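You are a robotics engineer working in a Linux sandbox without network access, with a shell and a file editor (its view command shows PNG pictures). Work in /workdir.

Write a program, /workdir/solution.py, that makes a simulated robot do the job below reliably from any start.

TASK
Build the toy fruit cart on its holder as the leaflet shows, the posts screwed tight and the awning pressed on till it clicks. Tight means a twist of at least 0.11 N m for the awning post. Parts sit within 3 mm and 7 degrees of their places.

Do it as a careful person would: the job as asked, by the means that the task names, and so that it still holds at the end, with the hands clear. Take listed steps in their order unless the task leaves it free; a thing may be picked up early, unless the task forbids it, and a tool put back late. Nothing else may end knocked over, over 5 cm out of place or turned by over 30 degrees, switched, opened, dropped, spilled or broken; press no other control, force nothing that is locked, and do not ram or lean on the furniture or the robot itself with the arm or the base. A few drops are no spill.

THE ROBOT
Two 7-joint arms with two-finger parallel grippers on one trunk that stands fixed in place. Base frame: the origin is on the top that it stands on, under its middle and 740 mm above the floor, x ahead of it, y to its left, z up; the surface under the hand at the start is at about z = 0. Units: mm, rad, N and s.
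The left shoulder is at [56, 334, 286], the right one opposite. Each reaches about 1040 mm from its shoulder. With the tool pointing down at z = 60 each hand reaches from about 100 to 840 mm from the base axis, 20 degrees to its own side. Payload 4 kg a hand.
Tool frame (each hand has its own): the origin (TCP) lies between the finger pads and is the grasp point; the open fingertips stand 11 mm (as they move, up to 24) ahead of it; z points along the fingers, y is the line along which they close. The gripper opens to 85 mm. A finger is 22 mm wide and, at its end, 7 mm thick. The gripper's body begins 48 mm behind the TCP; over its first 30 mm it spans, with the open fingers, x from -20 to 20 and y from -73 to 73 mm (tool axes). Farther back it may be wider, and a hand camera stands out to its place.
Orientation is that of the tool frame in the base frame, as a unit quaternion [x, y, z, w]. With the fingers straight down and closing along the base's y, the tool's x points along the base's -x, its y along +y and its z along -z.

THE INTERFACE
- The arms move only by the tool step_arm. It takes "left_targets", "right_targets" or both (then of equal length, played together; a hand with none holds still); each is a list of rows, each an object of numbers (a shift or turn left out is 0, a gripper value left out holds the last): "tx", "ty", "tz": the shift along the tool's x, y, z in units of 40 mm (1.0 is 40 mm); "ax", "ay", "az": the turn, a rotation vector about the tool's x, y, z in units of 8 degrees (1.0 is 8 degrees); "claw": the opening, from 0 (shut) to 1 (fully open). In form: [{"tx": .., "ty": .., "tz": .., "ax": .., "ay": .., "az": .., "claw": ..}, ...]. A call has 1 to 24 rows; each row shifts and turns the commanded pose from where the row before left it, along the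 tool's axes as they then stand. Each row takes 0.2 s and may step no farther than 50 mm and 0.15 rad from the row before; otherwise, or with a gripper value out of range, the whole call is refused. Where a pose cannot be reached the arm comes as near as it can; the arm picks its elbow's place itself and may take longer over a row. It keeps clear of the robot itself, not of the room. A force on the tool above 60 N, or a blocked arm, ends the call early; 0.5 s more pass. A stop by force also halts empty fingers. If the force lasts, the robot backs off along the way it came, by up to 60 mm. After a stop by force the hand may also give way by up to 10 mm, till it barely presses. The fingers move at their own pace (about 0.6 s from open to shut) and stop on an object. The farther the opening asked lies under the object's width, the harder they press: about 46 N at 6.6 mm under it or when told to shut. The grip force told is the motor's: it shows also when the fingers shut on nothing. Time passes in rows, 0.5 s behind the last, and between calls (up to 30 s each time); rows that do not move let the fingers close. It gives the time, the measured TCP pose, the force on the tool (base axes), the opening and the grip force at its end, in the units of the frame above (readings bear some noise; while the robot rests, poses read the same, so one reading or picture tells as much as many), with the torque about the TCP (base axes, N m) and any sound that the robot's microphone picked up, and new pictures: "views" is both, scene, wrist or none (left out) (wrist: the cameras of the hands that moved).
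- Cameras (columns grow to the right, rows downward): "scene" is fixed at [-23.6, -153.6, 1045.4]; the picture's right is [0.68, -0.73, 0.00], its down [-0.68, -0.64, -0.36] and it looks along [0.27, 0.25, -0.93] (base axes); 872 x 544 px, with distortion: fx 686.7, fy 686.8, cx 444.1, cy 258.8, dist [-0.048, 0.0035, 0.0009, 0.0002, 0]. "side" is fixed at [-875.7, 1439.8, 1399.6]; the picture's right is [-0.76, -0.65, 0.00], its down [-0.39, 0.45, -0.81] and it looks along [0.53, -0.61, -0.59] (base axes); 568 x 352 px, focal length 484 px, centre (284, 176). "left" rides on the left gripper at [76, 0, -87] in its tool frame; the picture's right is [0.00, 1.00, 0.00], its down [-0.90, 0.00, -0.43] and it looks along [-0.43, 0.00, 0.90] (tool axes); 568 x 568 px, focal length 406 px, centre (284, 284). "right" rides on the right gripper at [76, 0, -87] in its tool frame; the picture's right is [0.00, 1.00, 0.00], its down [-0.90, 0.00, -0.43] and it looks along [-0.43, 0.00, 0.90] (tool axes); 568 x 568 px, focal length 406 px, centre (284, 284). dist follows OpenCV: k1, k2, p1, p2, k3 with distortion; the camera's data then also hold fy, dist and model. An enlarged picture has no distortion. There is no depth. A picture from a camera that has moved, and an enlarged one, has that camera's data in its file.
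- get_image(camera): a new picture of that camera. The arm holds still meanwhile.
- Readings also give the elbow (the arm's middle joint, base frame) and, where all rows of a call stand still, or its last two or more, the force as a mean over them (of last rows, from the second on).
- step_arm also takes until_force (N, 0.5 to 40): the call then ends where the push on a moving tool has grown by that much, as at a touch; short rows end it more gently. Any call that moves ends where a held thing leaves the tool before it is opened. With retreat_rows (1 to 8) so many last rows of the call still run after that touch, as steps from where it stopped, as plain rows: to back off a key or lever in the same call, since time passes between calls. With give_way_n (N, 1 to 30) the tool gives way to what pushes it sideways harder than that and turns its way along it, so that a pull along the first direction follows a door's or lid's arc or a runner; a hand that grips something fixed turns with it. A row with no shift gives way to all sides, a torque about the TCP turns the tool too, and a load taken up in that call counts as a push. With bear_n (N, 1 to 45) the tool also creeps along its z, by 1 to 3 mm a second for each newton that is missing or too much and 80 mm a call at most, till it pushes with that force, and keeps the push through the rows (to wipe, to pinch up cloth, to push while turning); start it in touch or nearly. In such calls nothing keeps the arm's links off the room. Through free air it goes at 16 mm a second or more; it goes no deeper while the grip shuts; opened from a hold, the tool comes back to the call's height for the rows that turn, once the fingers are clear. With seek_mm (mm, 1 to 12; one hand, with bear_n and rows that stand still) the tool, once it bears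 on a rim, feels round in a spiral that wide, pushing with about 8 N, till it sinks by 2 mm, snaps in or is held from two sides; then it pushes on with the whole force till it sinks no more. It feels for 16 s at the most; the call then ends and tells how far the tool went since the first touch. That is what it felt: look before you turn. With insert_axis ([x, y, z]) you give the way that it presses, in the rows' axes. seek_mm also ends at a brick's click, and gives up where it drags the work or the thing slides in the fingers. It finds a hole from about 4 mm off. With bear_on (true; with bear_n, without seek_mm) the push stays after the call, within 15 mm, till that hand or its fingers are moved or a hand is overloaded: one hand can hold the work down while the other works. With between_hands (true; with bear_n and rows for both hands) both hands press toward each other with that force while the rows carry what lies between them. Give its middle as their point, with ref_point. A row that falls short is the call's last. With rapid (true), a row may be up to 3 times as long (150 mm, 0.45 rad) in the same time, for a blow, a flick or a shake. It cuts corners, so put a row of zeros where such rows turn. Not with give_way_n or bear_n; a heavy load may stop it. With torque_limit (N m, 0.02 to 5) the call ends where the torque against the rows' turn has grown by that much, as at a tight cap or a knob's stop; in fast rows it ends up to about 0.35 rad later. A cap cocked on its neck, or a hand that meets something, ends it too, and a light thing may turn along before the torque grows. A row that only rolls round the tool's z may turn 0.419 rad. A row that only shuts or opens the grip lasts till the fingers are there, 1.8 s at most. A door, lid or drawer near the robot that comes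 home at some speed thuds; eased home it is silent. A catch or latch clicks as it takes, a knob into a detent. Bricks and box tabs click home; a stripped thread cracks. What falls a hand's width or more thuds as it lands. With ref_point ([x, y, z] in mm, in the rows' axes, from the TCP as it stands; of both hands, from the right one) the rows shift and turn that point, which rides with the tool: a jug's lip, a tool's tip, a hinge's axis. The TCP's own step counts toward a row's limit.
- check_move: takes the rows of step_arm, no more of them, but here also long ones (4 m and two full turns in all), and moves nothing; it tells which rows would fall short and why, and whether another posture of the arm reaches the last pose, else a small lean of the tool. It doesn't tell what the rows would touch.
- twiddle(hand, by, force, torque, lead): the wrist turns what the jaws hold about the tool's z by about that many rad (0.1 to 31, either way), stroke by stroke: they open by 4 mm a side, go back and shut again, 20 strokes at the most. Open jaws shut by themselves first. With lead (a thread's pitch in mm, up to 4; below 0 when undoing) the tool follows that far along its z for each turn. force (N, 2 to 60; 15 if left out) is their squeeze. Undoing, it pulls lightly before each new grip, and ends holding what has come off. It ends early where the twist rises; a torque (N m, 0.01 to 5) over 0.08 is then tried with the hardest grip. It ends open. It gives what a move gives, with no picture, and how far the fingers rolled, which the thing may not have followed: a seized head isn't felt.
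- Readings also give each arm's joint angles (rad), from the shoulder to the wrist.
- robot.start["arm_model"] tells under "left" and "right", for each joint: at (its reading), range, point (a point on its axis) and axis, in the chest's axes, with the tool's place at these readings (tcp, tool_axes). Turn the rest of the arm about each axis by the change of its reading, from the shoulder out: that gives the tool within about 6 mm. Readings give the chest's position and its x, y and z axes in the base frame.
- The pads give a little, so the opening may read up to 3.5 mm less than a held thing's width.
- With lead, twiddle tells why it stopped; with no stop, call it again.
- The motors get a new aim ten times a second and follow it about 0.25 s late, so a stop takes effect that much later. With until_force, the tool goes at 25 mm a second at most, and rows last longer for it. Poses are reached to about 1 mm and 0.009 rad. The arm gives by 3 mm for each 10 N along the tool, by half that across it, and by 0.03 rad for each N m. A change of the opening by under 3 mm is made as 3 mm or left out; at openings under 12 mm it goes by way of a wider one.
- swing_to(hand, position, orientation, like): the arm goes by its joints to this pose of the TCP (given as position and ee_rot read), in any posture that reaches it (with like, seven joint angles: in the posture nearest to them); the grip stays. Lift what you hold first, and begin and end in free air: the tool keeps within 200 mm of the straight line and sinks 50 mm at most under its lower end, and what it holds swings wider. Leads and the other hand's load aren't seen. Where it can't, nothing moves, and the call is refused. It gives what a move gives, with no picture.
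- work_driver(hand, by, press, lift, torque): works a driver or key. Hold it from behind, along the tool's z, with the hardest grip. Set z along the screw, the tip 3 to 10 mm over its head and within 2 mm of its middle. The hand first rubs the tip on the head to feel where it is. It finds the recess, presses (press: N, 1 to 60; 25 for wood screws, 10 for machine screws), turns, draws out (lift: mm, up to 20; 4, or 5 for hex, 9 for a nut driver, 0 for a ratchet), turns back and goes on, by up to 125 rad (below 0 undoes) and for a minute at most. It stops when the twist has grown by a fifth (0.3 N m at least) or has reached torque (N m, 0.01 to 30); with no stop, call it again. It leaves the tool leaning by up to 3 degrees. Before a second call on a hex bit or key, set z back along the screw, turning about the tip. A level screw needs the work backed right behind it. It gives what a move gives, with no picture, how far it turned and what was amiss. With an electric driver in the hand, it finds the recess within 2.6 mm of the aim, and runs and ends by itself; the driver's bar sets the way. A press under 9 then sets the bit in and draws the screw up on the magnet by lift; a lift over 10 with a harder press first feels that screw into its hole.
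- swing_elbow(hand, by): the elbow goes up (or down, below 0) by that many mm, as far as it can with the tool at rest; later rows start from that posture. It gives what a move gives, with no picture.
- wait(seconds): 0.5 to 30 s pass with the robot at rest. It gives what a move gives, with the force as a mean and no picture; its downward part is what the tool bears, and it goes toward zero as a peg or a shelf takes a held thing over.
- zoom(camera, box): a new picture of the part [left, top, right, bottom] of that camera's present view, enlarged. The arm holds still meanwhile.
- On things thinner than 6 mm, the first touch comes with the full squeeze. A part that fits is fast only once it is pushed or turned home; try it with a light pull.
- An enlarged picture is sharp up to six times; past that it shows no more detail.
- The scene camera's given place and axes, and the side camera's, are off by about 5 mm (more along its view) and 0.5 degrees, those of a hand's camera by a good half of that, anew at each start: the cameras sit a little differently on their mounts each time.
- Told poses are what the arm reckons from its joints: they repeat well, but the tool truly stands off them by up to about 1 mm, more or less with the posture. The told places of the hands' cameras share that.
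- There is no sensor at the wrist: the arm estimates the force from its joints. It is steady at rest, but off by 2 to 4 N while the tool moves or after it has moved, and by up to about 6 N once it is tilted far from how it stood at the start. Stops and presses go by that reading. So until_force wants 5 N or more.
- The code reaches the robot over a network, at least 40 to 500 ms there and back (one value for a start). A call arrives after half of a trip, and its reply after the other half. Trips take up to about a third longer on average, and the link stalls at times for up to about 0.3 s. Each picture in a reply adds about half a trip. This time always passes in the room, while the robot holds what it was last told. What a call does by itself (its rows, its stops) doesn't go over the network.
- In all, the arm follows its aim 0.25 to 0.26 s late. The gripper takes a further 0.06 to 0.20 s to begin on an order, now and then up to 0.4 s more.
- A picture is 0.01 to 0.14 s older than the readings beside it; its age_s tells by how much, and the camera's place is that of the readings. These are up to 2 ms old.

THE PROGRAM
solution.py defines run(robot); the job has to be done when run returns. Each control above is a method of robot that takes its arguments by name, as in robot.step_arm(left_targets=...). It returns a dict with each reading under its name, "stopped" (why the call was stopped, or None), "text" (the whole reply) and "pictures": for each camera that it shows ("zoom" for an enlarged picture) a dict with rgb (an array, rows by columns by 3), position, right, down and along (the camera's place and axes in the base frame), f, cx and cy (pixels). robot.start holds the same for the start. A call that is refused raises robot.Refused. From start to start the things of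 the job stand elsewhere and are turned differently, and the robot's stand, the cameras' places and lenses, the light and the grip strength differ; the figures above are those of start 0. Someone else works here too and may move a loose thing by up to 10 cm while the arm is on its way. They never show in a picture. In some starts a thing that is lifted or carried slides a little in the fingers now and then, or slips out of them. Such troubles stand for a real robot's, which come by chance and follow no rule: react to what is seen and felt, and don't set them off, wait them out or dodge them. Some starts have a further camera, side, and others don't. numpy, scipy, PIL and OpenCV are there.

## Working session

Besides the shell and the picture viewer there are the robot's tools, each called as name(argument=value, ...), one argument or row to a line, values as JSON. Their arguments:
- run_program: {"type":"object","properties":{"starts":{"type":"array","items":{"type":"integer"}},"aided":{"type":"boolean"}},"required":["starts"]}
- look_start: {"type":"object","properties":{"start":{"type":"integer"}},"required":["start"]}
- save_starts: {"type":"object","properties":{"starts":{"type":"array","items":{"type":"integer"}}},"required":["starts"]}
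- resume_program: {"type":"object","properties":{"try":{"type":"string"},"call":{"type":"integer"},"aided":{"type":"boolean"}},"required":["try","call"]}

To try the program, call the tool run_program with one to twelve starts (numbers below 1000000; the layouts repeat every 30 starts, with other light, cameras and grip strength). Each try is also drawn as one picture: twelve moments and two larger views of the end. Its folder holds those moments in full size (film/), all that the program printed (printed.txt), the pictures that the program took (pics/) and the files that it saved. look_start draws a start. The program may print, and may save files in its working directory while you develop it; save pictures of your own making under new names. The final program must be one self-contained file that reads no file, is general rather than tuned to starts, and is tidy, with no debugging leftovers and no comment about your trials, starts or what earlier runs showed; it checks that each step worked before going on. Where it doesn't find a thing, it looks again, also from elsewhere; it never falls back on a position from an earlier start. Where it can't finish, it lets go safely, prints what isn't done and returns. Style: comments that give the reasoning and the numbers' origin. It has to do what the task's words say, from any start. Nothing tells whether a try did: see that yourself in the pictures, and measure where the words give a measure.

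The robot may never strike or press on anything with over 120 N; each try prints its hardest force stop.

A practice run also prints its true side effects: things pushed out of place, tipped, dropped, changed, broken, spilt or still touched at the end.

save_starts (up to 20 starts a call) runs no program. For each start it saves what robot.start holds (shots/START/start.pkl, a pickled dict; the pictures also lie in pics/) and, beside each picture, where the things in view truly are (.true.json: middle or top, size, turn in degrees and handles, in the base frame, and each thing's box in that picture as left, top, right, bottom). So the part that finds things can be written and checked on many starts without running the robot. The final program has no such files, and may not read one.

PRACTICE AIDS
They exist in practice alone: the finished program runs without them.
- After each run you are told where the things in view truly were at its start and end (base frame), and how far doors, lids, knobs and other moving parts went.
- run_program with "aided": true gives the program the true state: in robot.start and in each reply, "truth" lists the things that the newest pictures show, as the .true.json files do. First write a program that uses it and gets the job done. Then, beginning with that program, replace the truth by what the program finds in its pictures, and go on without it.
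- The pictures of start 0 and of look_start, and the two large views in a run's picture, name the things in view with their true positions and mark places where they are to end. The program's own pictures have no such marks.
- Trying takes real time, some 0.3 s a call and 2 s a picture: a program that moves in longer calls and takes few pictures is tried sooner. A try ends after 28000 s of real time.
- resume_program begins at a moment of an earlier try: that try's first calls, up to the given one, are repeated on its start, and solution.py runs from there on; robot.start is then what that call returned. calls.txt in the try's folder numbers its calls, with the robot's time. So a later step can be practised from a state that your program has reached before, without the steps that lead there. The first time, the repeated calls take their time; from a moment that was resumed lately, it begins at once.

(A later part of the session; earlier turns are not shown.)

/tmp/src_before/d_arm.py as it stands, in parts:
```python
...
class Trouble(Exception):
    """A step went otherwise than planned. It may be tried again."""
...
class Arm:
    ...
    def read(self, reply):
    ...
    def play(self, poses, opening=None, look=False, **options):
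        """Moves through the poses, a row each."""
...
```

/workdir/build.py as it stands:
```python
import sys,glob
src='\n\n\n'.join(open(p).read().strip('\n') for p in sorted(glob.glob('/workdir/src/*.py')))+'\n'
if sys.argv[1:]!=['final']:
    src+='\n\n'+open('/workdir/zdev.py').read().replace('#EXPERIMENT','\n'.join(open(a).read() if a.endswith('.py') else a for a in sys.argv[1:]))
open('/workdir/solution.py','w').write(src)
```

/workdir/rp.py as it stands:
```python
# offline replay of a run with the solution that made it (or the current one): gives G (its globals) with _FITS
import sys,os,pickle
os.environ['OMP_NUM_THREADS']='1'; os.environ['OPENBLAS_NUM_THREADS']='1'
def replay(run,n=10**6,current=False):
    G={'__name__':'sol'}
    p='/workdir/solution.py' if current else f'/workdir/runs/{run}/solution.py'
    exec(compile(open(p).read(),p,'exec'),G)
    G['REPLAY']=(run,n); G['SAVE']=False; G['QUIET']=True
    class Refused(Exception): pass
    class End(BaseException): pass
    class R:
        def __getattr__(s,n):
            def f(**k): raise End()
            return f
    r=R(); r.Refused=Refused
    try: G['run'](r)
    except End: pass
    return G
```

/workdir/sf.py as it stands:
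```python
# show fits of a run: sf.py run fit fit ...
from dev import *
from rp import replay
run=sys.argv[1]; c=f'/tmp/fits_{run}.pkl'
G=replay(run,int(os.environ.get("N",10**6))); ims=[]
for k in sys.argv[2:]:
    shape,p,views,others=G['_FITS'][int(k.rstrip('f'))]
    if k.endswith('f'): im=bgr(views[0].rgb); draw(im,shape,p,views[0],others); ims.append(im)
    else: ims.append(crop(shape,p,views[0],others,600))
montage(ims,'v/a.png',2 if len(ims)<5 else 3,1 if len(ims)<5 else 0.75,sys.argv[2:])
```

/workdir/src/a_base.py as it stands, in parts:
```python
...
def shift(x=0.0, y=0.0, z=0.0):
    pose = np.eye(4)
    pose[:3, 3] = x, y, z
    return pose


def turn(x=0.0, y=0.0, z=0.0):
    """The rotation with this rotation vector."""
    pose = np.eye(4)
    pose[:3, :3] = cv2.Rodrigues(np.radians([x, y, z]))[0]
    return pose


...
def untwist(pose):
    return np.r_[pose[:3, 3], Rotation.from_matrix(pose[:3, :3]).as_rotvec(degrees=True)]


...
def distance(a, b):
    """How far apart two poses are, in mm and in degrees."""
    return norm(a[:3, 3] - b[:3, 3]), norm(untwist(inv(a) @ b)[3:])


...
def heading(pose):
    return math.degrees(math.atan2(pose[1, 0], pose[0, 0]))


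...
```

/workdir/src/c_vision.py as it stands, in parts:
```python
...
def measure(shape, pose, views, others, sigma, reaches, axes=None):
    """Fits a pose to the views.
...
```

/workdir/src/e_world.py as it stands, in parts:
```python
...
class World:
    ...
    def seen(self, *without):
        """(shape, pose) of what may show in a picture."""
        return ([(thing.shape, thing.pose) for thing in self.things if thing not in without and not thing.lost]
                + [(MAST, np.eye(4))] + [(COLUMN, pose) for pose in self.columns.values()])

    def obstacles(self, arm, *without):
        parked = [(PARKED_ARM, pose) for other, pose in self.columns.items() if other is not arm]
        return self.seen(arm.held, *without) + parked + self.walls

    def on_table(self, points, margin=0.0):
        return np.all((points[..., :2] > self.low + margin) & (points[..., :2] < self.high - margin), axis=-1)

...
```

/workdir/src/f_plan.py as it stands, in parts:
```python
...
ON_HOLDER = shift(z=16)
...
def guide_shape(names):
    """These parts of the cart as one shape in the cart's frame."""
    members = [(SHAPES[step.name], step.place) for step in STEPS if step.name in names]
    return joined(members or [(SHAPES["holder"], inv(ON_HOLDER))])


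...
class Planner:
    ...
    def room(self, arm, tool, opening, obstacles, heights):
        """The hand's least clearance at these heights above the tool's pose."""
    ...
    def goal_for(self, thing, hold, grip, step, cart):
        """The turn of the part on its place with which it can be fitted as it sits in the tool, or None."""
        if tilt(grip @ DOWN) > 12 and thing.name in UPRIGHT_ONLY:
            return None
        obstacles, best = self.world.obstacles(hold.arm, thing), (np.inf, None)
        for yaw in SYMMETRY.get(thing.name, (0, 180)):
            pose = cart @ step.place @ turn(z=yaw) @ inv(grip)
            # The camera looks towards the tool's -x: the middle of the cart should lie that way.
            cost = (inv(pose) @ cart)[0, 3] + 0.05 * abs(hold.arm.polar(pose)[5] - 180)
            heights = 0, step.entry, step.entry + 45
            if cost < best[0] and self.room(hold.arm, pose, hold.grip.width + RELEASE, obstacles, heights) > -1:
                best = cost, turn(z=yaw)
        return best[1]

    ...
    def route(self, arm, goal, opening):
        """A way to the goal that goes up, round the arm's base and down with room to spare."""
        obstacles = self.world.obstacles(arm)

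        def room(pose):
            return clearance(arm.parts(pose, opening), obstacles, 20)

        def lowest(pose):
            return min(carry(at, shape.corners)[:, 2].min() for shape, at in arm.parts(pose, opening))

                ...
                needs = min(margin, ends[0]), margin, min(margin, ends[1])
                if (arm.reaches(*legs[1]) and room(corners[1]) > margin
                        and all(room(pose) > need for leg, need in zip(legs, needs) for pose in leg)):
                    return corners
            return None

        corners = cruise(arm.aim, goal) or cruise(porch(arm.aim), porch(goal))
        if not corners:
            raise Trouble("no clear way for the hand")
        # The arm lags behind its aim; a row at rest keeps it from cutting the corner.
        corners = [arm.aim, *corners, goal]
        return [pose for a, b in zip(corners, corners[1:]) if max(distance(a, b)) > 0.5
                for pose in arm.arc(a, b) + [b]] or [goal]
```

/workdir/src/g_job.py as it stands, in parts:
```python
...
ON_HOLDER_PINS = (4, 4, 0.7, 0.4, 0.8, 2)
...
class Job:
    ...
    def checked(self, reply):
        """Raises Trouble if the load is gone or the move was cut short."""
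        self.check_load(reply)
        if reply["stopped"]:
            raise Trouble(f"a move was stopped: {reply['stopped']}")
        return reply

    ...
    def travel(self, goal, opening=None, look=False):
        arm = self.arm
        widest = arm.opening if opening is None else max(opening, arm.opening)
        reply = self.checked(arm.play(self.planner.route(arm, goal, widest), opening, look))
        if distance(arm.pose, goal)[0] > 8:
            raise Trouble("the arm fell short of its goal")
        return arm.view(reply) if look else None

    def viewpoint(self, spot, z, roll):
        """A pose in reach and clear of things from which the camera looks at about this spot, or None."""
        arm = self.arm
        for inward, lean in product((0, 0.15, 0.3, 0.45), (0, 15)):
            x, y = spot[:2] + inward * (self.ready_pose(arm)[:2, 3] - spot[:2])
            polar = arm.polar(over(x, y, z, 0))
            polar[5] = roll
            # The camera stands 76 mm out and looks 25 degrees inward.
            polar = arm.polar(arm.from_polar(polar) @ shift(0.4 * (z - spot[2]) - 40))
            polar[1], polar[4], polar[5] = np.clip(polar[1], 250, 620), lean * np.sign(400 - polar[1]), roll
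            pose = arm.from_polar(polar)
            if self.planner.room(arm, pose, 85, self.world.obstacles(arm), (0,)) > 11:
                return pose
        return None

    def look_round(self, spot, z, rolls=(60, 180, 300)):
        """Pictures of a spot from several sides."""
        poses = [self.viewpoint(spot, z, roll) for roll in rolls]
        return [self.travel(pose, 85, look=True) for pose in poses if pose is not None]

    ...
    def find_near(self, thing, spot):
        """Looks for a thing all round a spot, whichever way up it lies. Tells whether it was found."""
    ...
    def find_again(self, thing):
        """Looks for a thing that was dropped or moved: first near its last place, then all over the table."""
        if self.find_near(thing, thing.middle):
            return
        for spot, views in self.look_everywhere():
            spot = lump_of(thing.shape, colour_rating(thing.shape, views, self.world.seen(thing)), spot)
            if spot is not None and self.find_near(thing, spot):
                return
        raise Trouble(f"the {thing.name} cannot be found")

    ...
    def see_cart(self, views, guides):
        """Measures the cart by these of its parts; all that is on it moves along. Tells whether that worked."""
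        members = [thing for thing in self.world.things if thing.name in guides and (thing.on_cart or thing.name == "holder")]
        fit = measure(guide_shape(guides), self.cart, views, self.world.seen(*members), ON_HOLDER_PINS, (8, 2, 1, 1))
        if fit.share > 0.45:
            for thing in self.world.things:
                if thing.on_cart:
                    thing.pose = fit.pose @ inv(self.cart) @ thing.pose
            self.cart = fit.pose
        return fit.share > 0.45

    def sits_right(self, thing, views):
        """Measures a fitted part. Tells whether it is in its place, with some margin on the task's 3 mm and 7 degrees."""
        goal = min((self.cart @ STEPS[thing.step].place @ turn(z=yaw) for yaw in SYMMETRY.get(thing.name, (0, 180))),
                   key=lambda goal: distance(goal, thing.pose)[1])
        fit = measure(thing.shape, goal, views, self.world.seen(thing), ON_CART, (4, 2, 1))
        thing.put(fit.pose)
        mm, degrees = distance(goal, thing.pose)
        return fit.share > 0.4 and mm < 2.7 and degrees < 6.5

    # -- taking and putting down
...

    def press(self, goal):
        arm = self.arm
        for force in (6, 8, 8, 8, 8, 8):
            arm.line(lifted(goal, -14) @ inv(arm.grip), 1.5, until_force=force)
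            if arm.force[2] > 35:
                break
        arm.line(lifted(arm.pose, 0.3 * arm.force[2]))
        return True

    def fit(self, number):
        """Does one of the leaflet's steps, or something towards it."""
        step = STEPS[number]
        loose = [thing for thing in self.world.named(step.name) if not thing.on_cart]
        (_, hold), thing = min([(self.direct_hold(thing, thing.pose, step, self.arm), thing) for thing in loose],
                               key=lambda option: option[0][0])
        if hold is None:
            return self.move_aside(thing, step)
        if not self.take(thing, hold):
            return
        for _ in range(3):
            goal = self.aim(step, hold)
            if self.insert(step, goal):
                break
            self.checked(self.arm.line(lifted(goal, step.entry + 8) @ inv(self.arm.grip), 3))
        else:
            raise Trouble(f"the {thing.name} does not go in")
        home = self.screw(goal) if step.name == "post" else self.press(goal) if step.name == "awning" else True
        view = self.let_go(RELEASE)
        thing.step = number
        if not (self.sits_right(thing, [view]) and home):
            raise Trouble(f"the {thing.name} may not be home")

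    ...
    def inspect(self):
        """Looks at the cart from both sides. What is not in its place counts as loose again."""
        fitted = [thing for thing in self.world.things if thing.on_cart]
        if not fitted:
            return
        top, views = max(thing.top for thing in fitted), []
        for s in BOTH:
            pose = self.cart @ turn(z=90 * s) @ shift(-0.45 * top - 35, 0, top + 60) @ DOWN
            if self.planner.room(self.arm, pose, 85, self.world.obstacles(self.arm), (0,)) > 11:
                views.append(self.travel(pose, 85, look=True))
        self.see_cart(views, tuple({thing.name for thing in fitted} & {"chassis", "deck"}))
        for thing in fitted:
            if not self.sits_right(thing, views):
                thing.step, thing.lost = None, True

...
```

View /workdir/v/a.png

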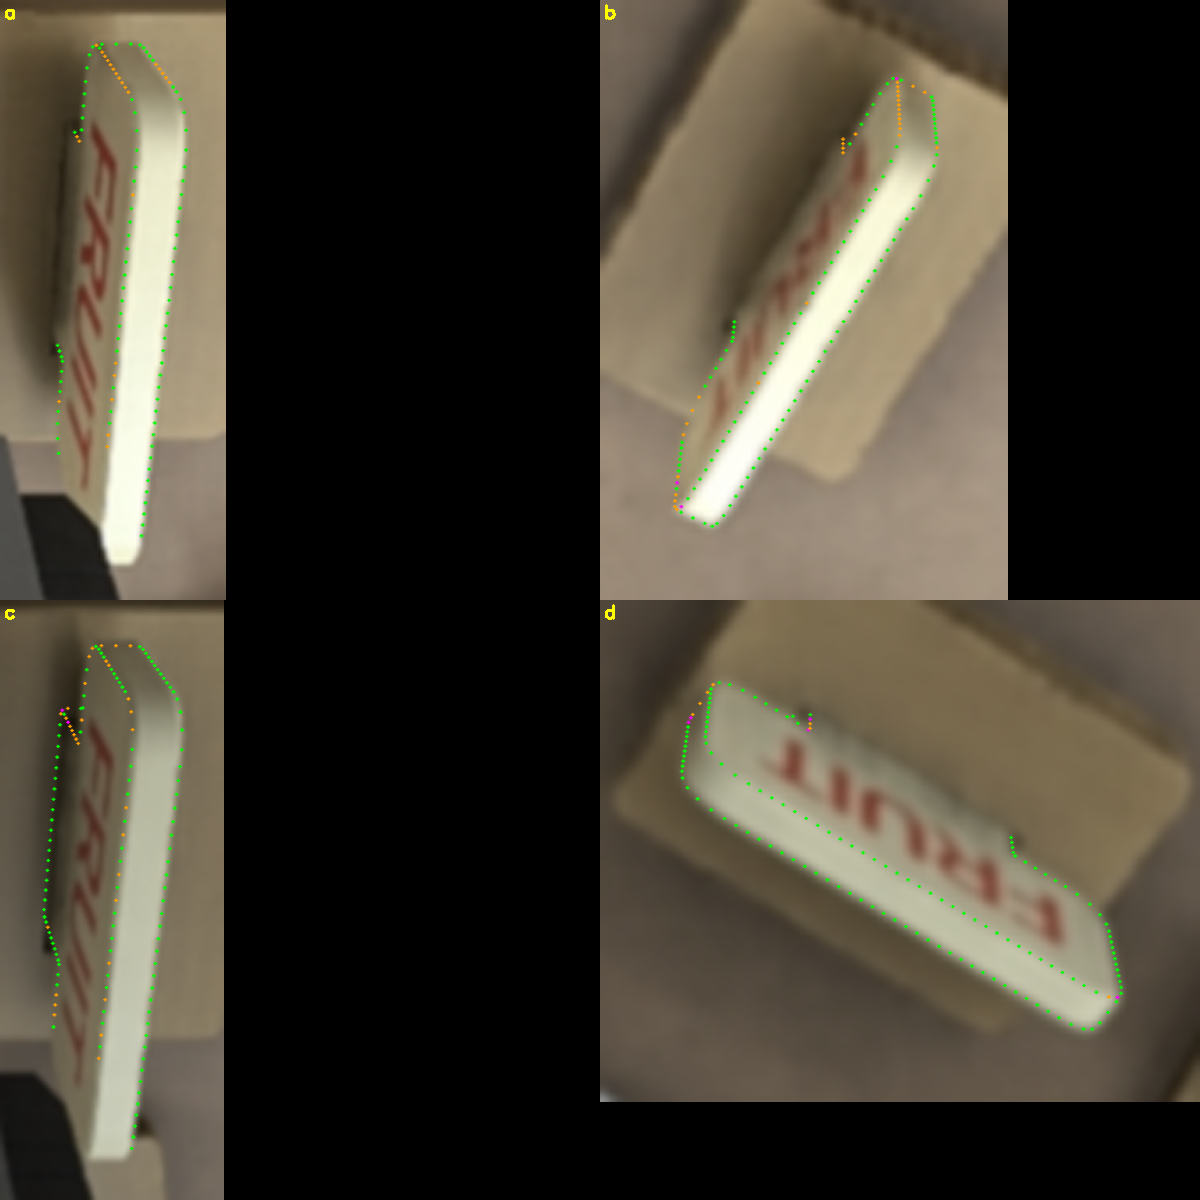

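```bash
cd /workdir && grep "see_cart\|see_load\|sits_right\|== insert" runs/023_start2/log.txt | cut -c1-150; grep -c TOUCH runs/023_start11/log.txt; grep "see_cart\|see_load\|sits_right\|== insert" runs/023_start11/log.txt | cut -c1-150
```

```text
   see_load wheels [210.5 90.3 44.1 y-90.5 t1.7] d[-1.06  0.23 -0.08 -0.17  1.61 -0.04] share 0.86 score 0.45 fit2
   see_load chassis [281.2 30.9 72.1 y-90.1 t0.2] d[-0.17 -0.64 -0.27  0.22 -0.16 -0.08] share 0.97 score 0.40 fit6
   see_cart guide [345.8 30.3 16.3 y-89.9 t0.1] d[0.56 0.18 0.32 0.11 0.1  0.3 ] share 0.74 score 0.31 fit7
   see_load chassis [346.0 30.8 33.4 y-90.1 t0.1] d[ 0.   -0.01 -0.23 -0.06  0.05 -0.02] share 0.84 score 0.38 fit8
== insert chassis 
   sits_right chassis [345.7 30.5 16.7 y-89.6 t0.1] d[-0.15  0.18  0.43  0.02 -0.08  0.35] share 0.81 score 0.38 fit9
   see_load wheels [346.4 81.3 85.6 y-89.6 t0.5] d[-0.25  0.91  0.12  0.01  0.37 -0.04] share 0.74 score 0.44 fit11
   see_cart guide [346.1 30.9 16.5 y-89.6 t0.3] d[ 0.23  0.79  0.21 -0.4  -0.09  0.31] share 0.89 score 0.29 fit12
   see_load wheels [346.0 80.8 47.4 y-89.7 t0.5] d[ 0.2   0.2   0.    0.17 -0.24  0.1 ] share 0.73 score 0.41 fit13
== insert wheels 
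   sits_right wheels [346.7 81.0 30.8 y-89.7 t0.1] d[ 0.93  0.03  0.54  0.23  0.09 -0.07] share 0.71 score 0.39 fit14
   see_load wheels [346.1 -19.9 86.7 y90.6 t0.4] d[ 0.28 -0.11 -0.3  -0.18 -0.03 -0.14] share 0.90 score 0.45 fit16
   see_cart guide [345.4 30.4 16.8 y-90.0 t0.3] d[-0.85 -0.65  0.24  0.28 -0.33 -0.41] share 0.83 score 0.32 fit17
   see_load wheels [345.4 -19.7 47.6 y90.1 t0.6] d[ 0.27 -0.09 -0.12  0.09 -0.17  0.01] share 0.84 score 0.39 fit18
== insert wheels 
   sits_right wheels [345.6 -19.6 30.7 y89.8 t0.3] d[ 0.32  0.01 -0.08 -0.18  0.09 -0.18] share 0.79 score 0.38 fit19
   see_load handle [309.7 111.3 77.1 y-90.6 t0.5] d[-0.19  0.24 -0.07 -0.01 -0.17  0.46] share 0.94 score 0.52 fit21
   see_cart guide [344.6 30.4 16.7 y-90.3 t0.1] d[-0.57  0.04 -0.08  0.02  0.43 -0.28] share 0.87 score 0.41 fit22
   see_load handle [345.3 109.9 65.0 y-90.1 t0.4] d[0.1  0.19 0.2  0.09 0.01 0.07] share 0.84 score 0.49 fit23
== insert handle 
   sits_right handle [344.8 109.9 22.2 y-90.3 t3.1] d[-0.32 -0.17 -0.73 -3.06 -0.52  0.03] share 0.69 score 0.42 fit24
   see_load deck [414.9 29.9 77.4 y90.0 t0.3] d[-0.2  -0.4  -0.35  0.42 -0.13  0.16] share 0.97 score 0.31 fit27
   see_cart guide [345.1 30.3 16.2 y-90.2 t0.2] d[ 0.43 -0.21 -0.44  0.15 -0.06  0.07] share 0.62 score 0.27 fit28
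   see_load deck [345.0 29.2 64.1 y89.7 t0.3] d[ 0.38  0.09  0.26 -0.1  -0.05 -0.11] share 0.85 score 0.28 fit29
== insert deck 
   sits_right deck [345.5 29.5 37.9 y89.5 t0.5] d[ 0.4  -0.66  0.67 -0.33 -0.48 -0.25] share 0.60 score 0.26 fit30
   see_load post [380.7 110.6 78.1 y-90.1 t0.3] d[ 0.7   0.83 -0.5   0.02 -0.04  0.03] share 0.94 score 0.46 fit32
   see_cart guide [346.2 30.0 16.4 y-90.1 t0.1] d[ 1.07 -0.23  0.17 -0.25 -0.02  0.1 ] share 0.68 score 0.29 fit33
   see_load post [346.4 110.1 64.2 y-90.2 t0.4] d[ 0.26  0.23  0.02  0.05 -0.06  0.01] share 0.85 score 0.42 fit34
== insert post 
   sits_right post [346.7 110.5 42.3 y-89.7 t0.0] d[ 0.35  0.4   0.01  0.1  -0.04  0.46] share 0.91 score 0.41 fit35
   see_load post [312.8 -49.2 75.4 y89.9 t2.3] d[ 3.55 -0.72  2.05  0.32 -1.99  0.16] share 0.59 score 0.24 fit37
   see_cart guide [346.9 30.3 16.8 y-90.2 t0.5] d[ 0.55  0.3   0.41  0.25 -0.51 -0.1 ] share 0.80 score 0.28 fit38
   see_load post [346.1 -50.5 64.2 y89.5 t0.3] d[-0.17  0.    0.2   0.   -0.05  0.02] share 0.57 score 0.24 fit39
== insert post 
   sits_right post [347.1 -49.0 42.6 y89.5 t0.4] d[ 1.12  0.52 -0.01  0.18  0.36 -0.25] share 0.72 score 0.31 fit40
   see_load purple [403.0 73.8 68.8 y-90.4 t0.2] d[ 0.01  0.9  -0.37  0.03 -0.02 -0.13] share 0.78 score 0.45 fit43
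   see_cart guide [346.2 30.3 16.7 y-89.1 t0.4] d[-0.66 -0.04 -0.17 -0.09  0.12  1.08] share 0.72 score 0.25 fit44
   see_load purple [346.3 74.8 54.8 y-88.9 t0.5] d[ 0.17  0.41 -0.04 -0.15 -0.15 -0.17] share 0.70 score 0.42 fit45
== insert purple 
   sits_right purple [345.2 73.8 42.2 y-89.6 t0.1] d[-0.02 -0.42 -0.55  0.01  0.34 -0.42] share 0.87 score 0.52 fit46
   see_load orange [292.1 29.0 67.6 y-89.1 t0.8] d[-0.27  0.88  0.22 -0.27  0.39 -0.01] share 0.95 score 0.45 fit49
   see_cart guide [346.1 30.7 16.7 y-89.1 t0.3] d[ 0.16  0.5   0.02 -0.05  0.62  0.08] share 0.93 score 0.28 fit50
   see_load orange [346.0 30.8 54.3 y-89.2 t0.5] d[-0.4  -0.05  0.09  0.12 -0.53  0.08] share 0.86 score 0.43 fit51
== insert orange 
   sits_right orange [346.5 30.2 42.2 y-88.6 t0.5] d[ 0.21 -0.44 -0.48 -0.45 -0.45  0.46] share 0.95 score 0.54 fit52
   see_load green [402.2 -14.1 91.4 y91.2 t0.3] d[ 0.93 -0.22  0.39  0.16  0.27 -0.27] share 0.57 score 0.37 fit55
   see_cart guide [345.7 29.9 16.6 y-88.9 t0.2] d[-0.59 -0.84 -0.03  0.1  -0.45  0.14] share 0.64 score 0.17 fit56
   see_load green [346.2 -14.7 54.2 y90.3 t0.7] d[-0.63 -0.47  0.5   0.08  0.81  0.37] share 0.27 score 0.20 fit57
== insert green 
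   sits_right green [347.6 -13.1 41.6 y91.1 t0.9] d[ 1.15  0.83 -0.92  0.72 -0.18  0.07] share 0.77 score 0.42 fit58
   see_load awning [436.9 29.6 158.4 y-88.9 t0.4] d[-1.35  1.06 -0.12 -0.19  0.13 -0.05] share 0.95 score 0.66 fit60
   see_cart guide [346.0 30.5 16.7 y-88.8 t0.1] d[ 0.47  0.77  0.1  -0.13  0.12  0.1 ] share 0.67 score 0.35 fit61
   see_load awning [346.2 29.8 144.3 y-88.9 t0.1] d[ 0.03 -0.01  0.2   0.09  0.04 -0.06] share 0.99 score 0.70 fit62
== insert awning 
   sits_right awning [345.6 30.3 129.5 y-88.7 t0.1] d[-0.21 -0.23  1.8   0.07 -0.03  0.14] share 1.00 score 0.72 fit63
15
   see_load chassis [282.6 31.0 45.4 y-89.9 t0.2] d[-0.33  0.05  0.17  0.37  0.2   0.02] share 0.90 score 0.35 fit5
   see_cart guide [346.2 30.9 16.3 y-89.9 t0.1] d[0.17 0.32 0.26 0.05 0.09 0.11] share 0.79 score 0.30 fit6
   see_load chassis [346.6 31.2 32.5 y-89.8 t0.1] d[ 0.31 -0.04 -0.1  -0.05 -0.06  0.11] share 0.75 score 0.32 fit7
== insert chassis 
   sits_right chassis [346.4 30.9 16.4 y-89.9 t0.2] d[ 0.08  0.01  0.16  0.01 -0.24  0.01] share 0.84 score 0.34 fit8
   see_load wheels [345.4 82.9 85.1 y-89.7 t0.7] d[ 0.46 -0.1  -0.33  0.04  0.69 -0.34] share 0.78 score 0.43 fit10
   see_cart guide [346.3 30.6 17.0 y-89.9 t0.3] d[-0.06 -0.24  0.76 -0.12 -0.37 -0.05] share 0.89 score 0.29 fit11
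   see_load wheels [346.2 80.7 48.5 y-89.9 t0.3] d[-0.25  0.   -0.54 -0.    0.01  0.07] share 0.76 score 0.40 fit12
== insert wheels 
   sits_right wheels [347.0 79.7 31.5 y-89.2 t0.4] d[ 0.8  -0.99  0.5   0.19 -0.1   0.71] share 0.82 score 0.44 fit13
   see_load wheels [346.9 -17.0 87.0 y-89.5 t0.5] d[-1.    0.59 -0.4   0.28 -0.88 -0.08] share 0.83 score 0.45 fit15
   see_cart guide [344.6 31.0 16.9 y-89.0 t0.1] d[-1.71  0.39 -0.08  0.06  0.15  0.92] share 0.97 score 0.32 fit16
   see_load wheels [344.9 -18.6 48.1 y-88.9 t0.3] d[-0.35  0.25 -0.26 -0.02  0.55 -0.13] share 0.79 score 0.43 fit17
== insert wheels 
   sits_right wheels [346.1 -18.6 31.0 y-88.9 t0.0] d[ 0.76  0.31  0.04 -0.    0.12  0.09] share 0.78 score 0.38 fit18
   see_load handle [308.4 109.3 78.7 y-88.8 t0.4] d[-0.15 -0.28 -0.54 -0.07  0.02 -0.18] share 0.94 score 0.51 fit20
   see_cart guide [345.8 30.8 16.7 y-88.8 t0.0] d[ 1.27 -0.29 -0.27  0.01  0.11  0.25] share 0.92 score 0.25 fit21
   see_load handle [344.2 110.6 65.0 y-88.7 t0.3] d[-0.09 -0.11  0.17 -0.11  0.02 -0.09] share 0.79 score 0.48 fit22
== insert handle 
   sits_right handle [344.1 110.6 22.5 y-89.4 t2.9] d[ 0.47  0.17 -0.29 -2.86  0.53 -0.64] share 0.73 score 0.47 fit23
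   see_load deck [415.8 33.9 77.1 y-88.9 t0.4] d[ 1.69 -0.34 -0.35 -0.22 -0.14 -0.04] share 0.94 score 0.35 fit25
   see_cart guide [345.0 30.6 16.3 y-89.3 t0.2] d[-0.71 -0.13 -0.33 -0.12  0.12 -0.5 ] share 0.55 score 0.23 fit26
   see_load deck [345.2 30.5 63.5 y-89.4 t0.2] d[ 0.09 -0.13  0.   -0.26  0.04 -0.07] share 0.87 score 0.32 fit27
== insert deck 
   sits_right deck [344.8 30.3 38.0 y-89.4 t0.2] d[-0.28 -0.35  0.71  0.13 -0.32 -0.1 ] share 0.66 score 0.31 fit28
   see_load post [309.4 110.5 77.2 y-89.5 t0.5] d[ 0.92 -0.39 -0.63  0.18 -0.27  0.02] share 0.72 score 0.32 fit30
   see_cart guide [345.1 30.1 16.8 y-89.5 t0.1] d[-0.01 -0.5   0.46  0.02 -0.21 -0.23] share 0.72 score 0.28 fit31
   see_load post [344.4 109.9 63.5 y-89.5 t0.5] d[-0.64  0.05  0.54 -0.05 -0.03 -0.  ] share 0.82 score 0.32 fit32
== insert post 
   sits_right post [346.0 110.3 41.7 y-88.9 t0.1] d[ 1.77  0.11 -0.95  0.    0.07  0.64] share 0.86 score 0.36 fit33
   see_load post [381.2 -46.5 74.2 y90.4 t2.1] d[-0.05  0.64  3.64  0.72 -1.65 -0.  ] share 0.69 score 0.22 fit35
   see_cart guide [345.0 29.9 17.1 y-89.8 t0.2] d[ 0.04 -0.25  0.28  0.02  0.31 -0.27] share 0.60 score 0.22 fit36
   see_load post [344.9 -50.1 63.8 y90.4 t0.6] d[-0.64  0.1   0.89 -0.13  0.15 -0.05] share 0.54 score 0.20 fit37
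== insert post 
   sits_right post [344.6 -48.7 41.7 y91.7 t0.2] d[-1.2   1.35 -1.51  0.08 -0.39  1.45] share 0.67 score 0.27 fit38
   see_load purple [399.9 75.3 68.4 y-90.2 t0.4] d[ 1.27  0.02 -0.2   0.19  0.13  0.14] share 0.76 score 0.40 fit41
   see_cart guide [344.6 30.2 16.8 y-90.0 t0.3] d[-0.69  0.33 -0.26  0.06 -0.52 -0.22] share 0.55 score 0.20 fit42
   see_load purple [344.5 74.1 54.1 y-90.0 t0.6] d[-0.35  0.02  0.46 -0.48 -0.24 -0.18] share 0.51 score 0.28 fit43
== insert purple 
   sits_right purple [344.8 73.4 42.0 y-90.0 t0.4] d[ 0.39 -0.82 -0.77  0.15 -0.11  0.03] share 0.78 score 0.39 fit44
   see_load orange [398.6 31.0 68.1 y-90.2 t0.1] d[ 1.31 -0.26 -0.1   0.19  0.15  0.13] share 0.91 score 0.41 fit47
   see_cart guide [344.3 30.3 17.1 y-90.1 t0.5] d[-0.31  0.05  0.27 -0.01 -0.23 -0.11] share 0.62 score 0.19 fit48
   see_load orange [344.1 30.0 54.8 y-90.2 t0.9] d[-0.06  0.12  0.13 -0.16 -0.72  0.01] share 0.86 score 0.42 fit49
== insert orange 
   sits_right orange [344.6 30.2 42.0 y-89.9 t0.6] d[ 0.53  0.08 -1.08 -0.5   0.26  0.15] share 0.90 score 0.46 fit50
   see_load green [288.5 -13.7 92.7 y90.5 t0.9] d[-1.06  0.41  0.16  0.17  0.76 -0.16] share 0.53 score 0.35 fit53
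   see_cart guide [344.0 30.4 17.1 y-90.1 t0.2] d[-0.07  0.15  0.03 -0.09  0.67  0.04] share 0.91 score 0.21 fit54
   see_load green [343.1 -13.9 55.0 y89.5 t0.2] d[ 0.27  0.2   0.13  0.1  -0.04  0.46] share 0.39 score 0.20 fit55
== insert green 
   sits_right green [344.3 -12.8 41.0 y89.6 t0.9] d[ 0.07  0.59 -2.2   0.84 -0.67 -0.38] share 0.70 score 0.35 fit56
   see_load awning [433.3 31.5 157.7 y-89.9 t0.2] d[ 1.8   0.   -0.37  0.02 -0.13 -0.18] share 0.97 score 0.64 fit58
   see_cart guide [344.8 30.5 17.2 y-90.1 t0.1] d[ 0.49  0.11  0.1   0.02 -0.22 -0.  ] share 0.60 score 0.29 fit59
   see_load awning [344.6 30.2 144.8 y-89.9 t0.4] d[-0.26 -0.16  0.02 -0.1   0.03 -0.05] share 0.97 score 0.65 fit60
== insert awning 
   sits_right awning [345.2 31.5 129.7 y-90.0 t0.1] d[ 0.56  0.68  1.47  0.17 -0.03  0.08] share 0.99 score 0.64 fit61
```

```bash
cd /workdir && N=230 python3 sf.py 023_start2 32f 37f 39 50f 56f 57f
```

```text
(no output)
```

View /workdir/v/a.png

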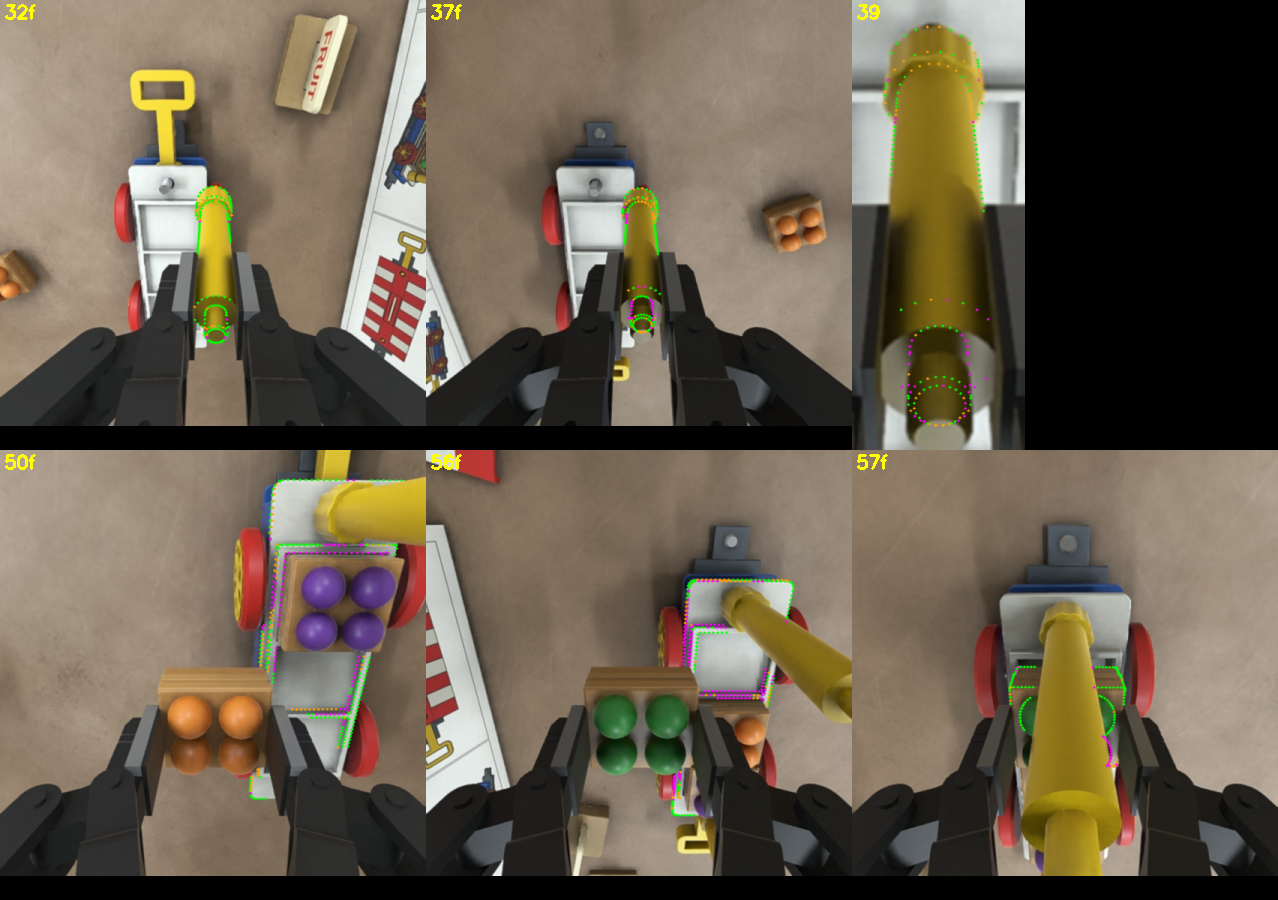

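```bash
cd /workdir && python3 - <<'E'
p='src/g_job.py'; s=open(p).read()
old=s[s.index('    def press(self, goal):'):s.index('    def fit(self, number):')]
new='''    def press(self):
        """Bears down on the awning, harder and harder, until its catch is heard. Tells whether it was."""
        arm = self.arm
        for force in (15, 22, 30, 38, 45, 45):
            reply = arm.play([arm.aim] * 6, bear_n=force)
            arm.aim = arm.pose
            if any(sound in (reply.get("heard") or "") for sound in ("snap", "click")):
                return True
        return False

'''
s=s.replace(old,new).replace('self.press(goal) if','self.press() if')
s=s.replace('''        fit = measure(guide_shape(guides), self.cart, views, self.world.seen(*members), ON_HOLDER_PINS, (8, 2, 1, 1))
''','''        level = shift(*self.cart[:2, 3]) @ turn(z=heading(self.cart)) @ ON_HOLDER
        fit = measure(guide_shape(guides), level, views, self.world.seen(*members), ON_HOLDER_PINS, (8, 2, 1, 1))
''')
s=s.replace('''        mm, degrees = distance(goal, thing.pose)
        return fit.share > 0.4 and mm < 2.7 and degrees < 6.5
''','''        off = untwist(inv(goal) @ thing.pose)
        off[2] = max(off[2], 0)     # it cannot be lower than its seat
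        return fit.share > 0.4 and norm(off[:3]) < 2.7 and norm(off[3:]) < 6.5
''')
s=s.replace('''            if self.planner.room(arm, pose, 85, self.world.obstacles(arm), (0,)) > 11:
                return pose
        return None
''','''            if self.can_look_from(pose):
                return pose
        return None
''')
s=s.replace('''    def viewpoint(self, spot, z, roll):''','''    def can_look_from(self, pose):
        arm = self.arm
        return self.planner.room(arm, pose, 85, self.world.obstacles(arm), (0,)) > 11 and self.planner.route(arm, pose, 85)

    def viewpoint(self, spot, z, roll):''')
s=s.replace('''        poses = [self.viewpoint(spot, z, roll) for roll in rolls]
''','''        poses = (self.viewpoint(spot, z, roll) for roll in rolls)
''')
s=s.replace('''            if self.planner.room(self.arm, pose, 85, self.world.obstacles(self.arm), (0,)) > 11:
                views''','''            if self.can_look_from(pose):
                views''')
s=s.replace('''        reply = self.checked(arm.play(self.planner.route(arm, goal, widest), opening, look))
''','''        way = self.planner.route(arm, goal, widest)
        if not way:
            raise Trouble("there is no clear way for the hand")
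        reply = self.checked(arm.play(way, opening, look))
''')
s=s.replace('''            if spot is not None and self.find_near(thing, spot):''','''            if spot is not None and self.world.on_table(spot) and self.find_near(thing, spot):''')
open(p,'w').write(s)
p='src/f_plan.py'; s=open(p).read()
s=s.replace('''            raise Trouble("no clear way for the hand")
''','''            return None
''').replace('"""A way to the goal that goes up, round the arm\'s base and down with room to spare."""','"""Poses that lead up, round the arm\'s base and down to the goal with room to spare, or None."""')
open(p,'w').write(s)
E
python3 build.py "SNAP=('023_start2',227)"
```

```text
(no output)
```

resume_program(
  try="023_start2",
  call=227,
)

```text
start 2: the program ran to its end; ended at 2494 s after 373 calls; force stops 0; side effects: none; picture: runs/025_start2/film.png
truly, at the start (base frame, mm): cart chassis middle [207.0, 241.0, 21.0], turned 76.0 degrees; wheel set middle [335.0, 215.0, 25.0], turned -50.0 degrees; wheel set middle [320.0, 361.0, 25.0], turned -65.0 degrees; pull handle middle [251.0, -96.0, 8.0], turned -160.0 degrees; cart deck middle [441.0, 9.0, 5.0], turned -82.0 degrees; purple fruit punnet middle [539.0, -305.0, 15.0], turned -78.0 degrees; orange fruit punnet middle [171.0, -1.0, 15.0], turned 112.0 degrees; green fruit punnet middle [381.0, -412.0, 15.0], turned -176.0 degrees; fruit sign middle [453.0, 189.0, 25.0], turned -100.0 degrees; awning post middle [307.0, -300.0, 55.0], turned -94.0 degrees; awning post middle [374.0, -287.0, 55.0], turned -62.0 degrees; striped awning middle [566.0, -177.0, 18.0], turned -15.0 degrees; leaflet middle [615.0, 126.0, 133.0], turned -89.0 degrees; sign rest middle [453.0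, 189.0, 7.0], turned -100.0 degrees; wheel rest middle [425.0, 330.0, 15.0], turned -90.0 degrees
truly, at the end (base frame, mm): cart chassis middle [345.0, 30.0, 37.0], turned -89.0 degrees; wheel set middle [344.0, 79.0, 30.0], turned 91.0 degrees; wheel set middle [347.0, -20.0, 30.0], turned -89.0 degrees; pull handle middle [342.0, 143.0, 28.0], turned -88.0 degrees; cart deck middle [345.0, 30.0, 42.0], turned -89.0 degrees; purple fruit punnet middle [344.0, 73.0, 57.0], turned 91.0 degrees; orange fruit punnet middle [346.0, 30.0, 57.0], turned -89.0 degrees; green fruit punnet middle [347.0, -14.0, 57.0], turned -89.0 degrees; fruit sign middle [345.0, 30.0, 170.0], turned 91.0 degrees; awning post middle [346.0, -50.0, 97.0], turned -3.0 degrees; awning post middle [344.0, 110.0, 97.0], turned -144.0 degrees; striped awning middle [345.0, 30.0, 145.0], turned 91.0 degrees; sign rest middle [453.0, 189.0, 7.0], turned -100.0 degrees; wheel rest middle [425.0, 330.0, 15.0], turned -90.0 degrees
EXC Trouble('too much went wrong')
```

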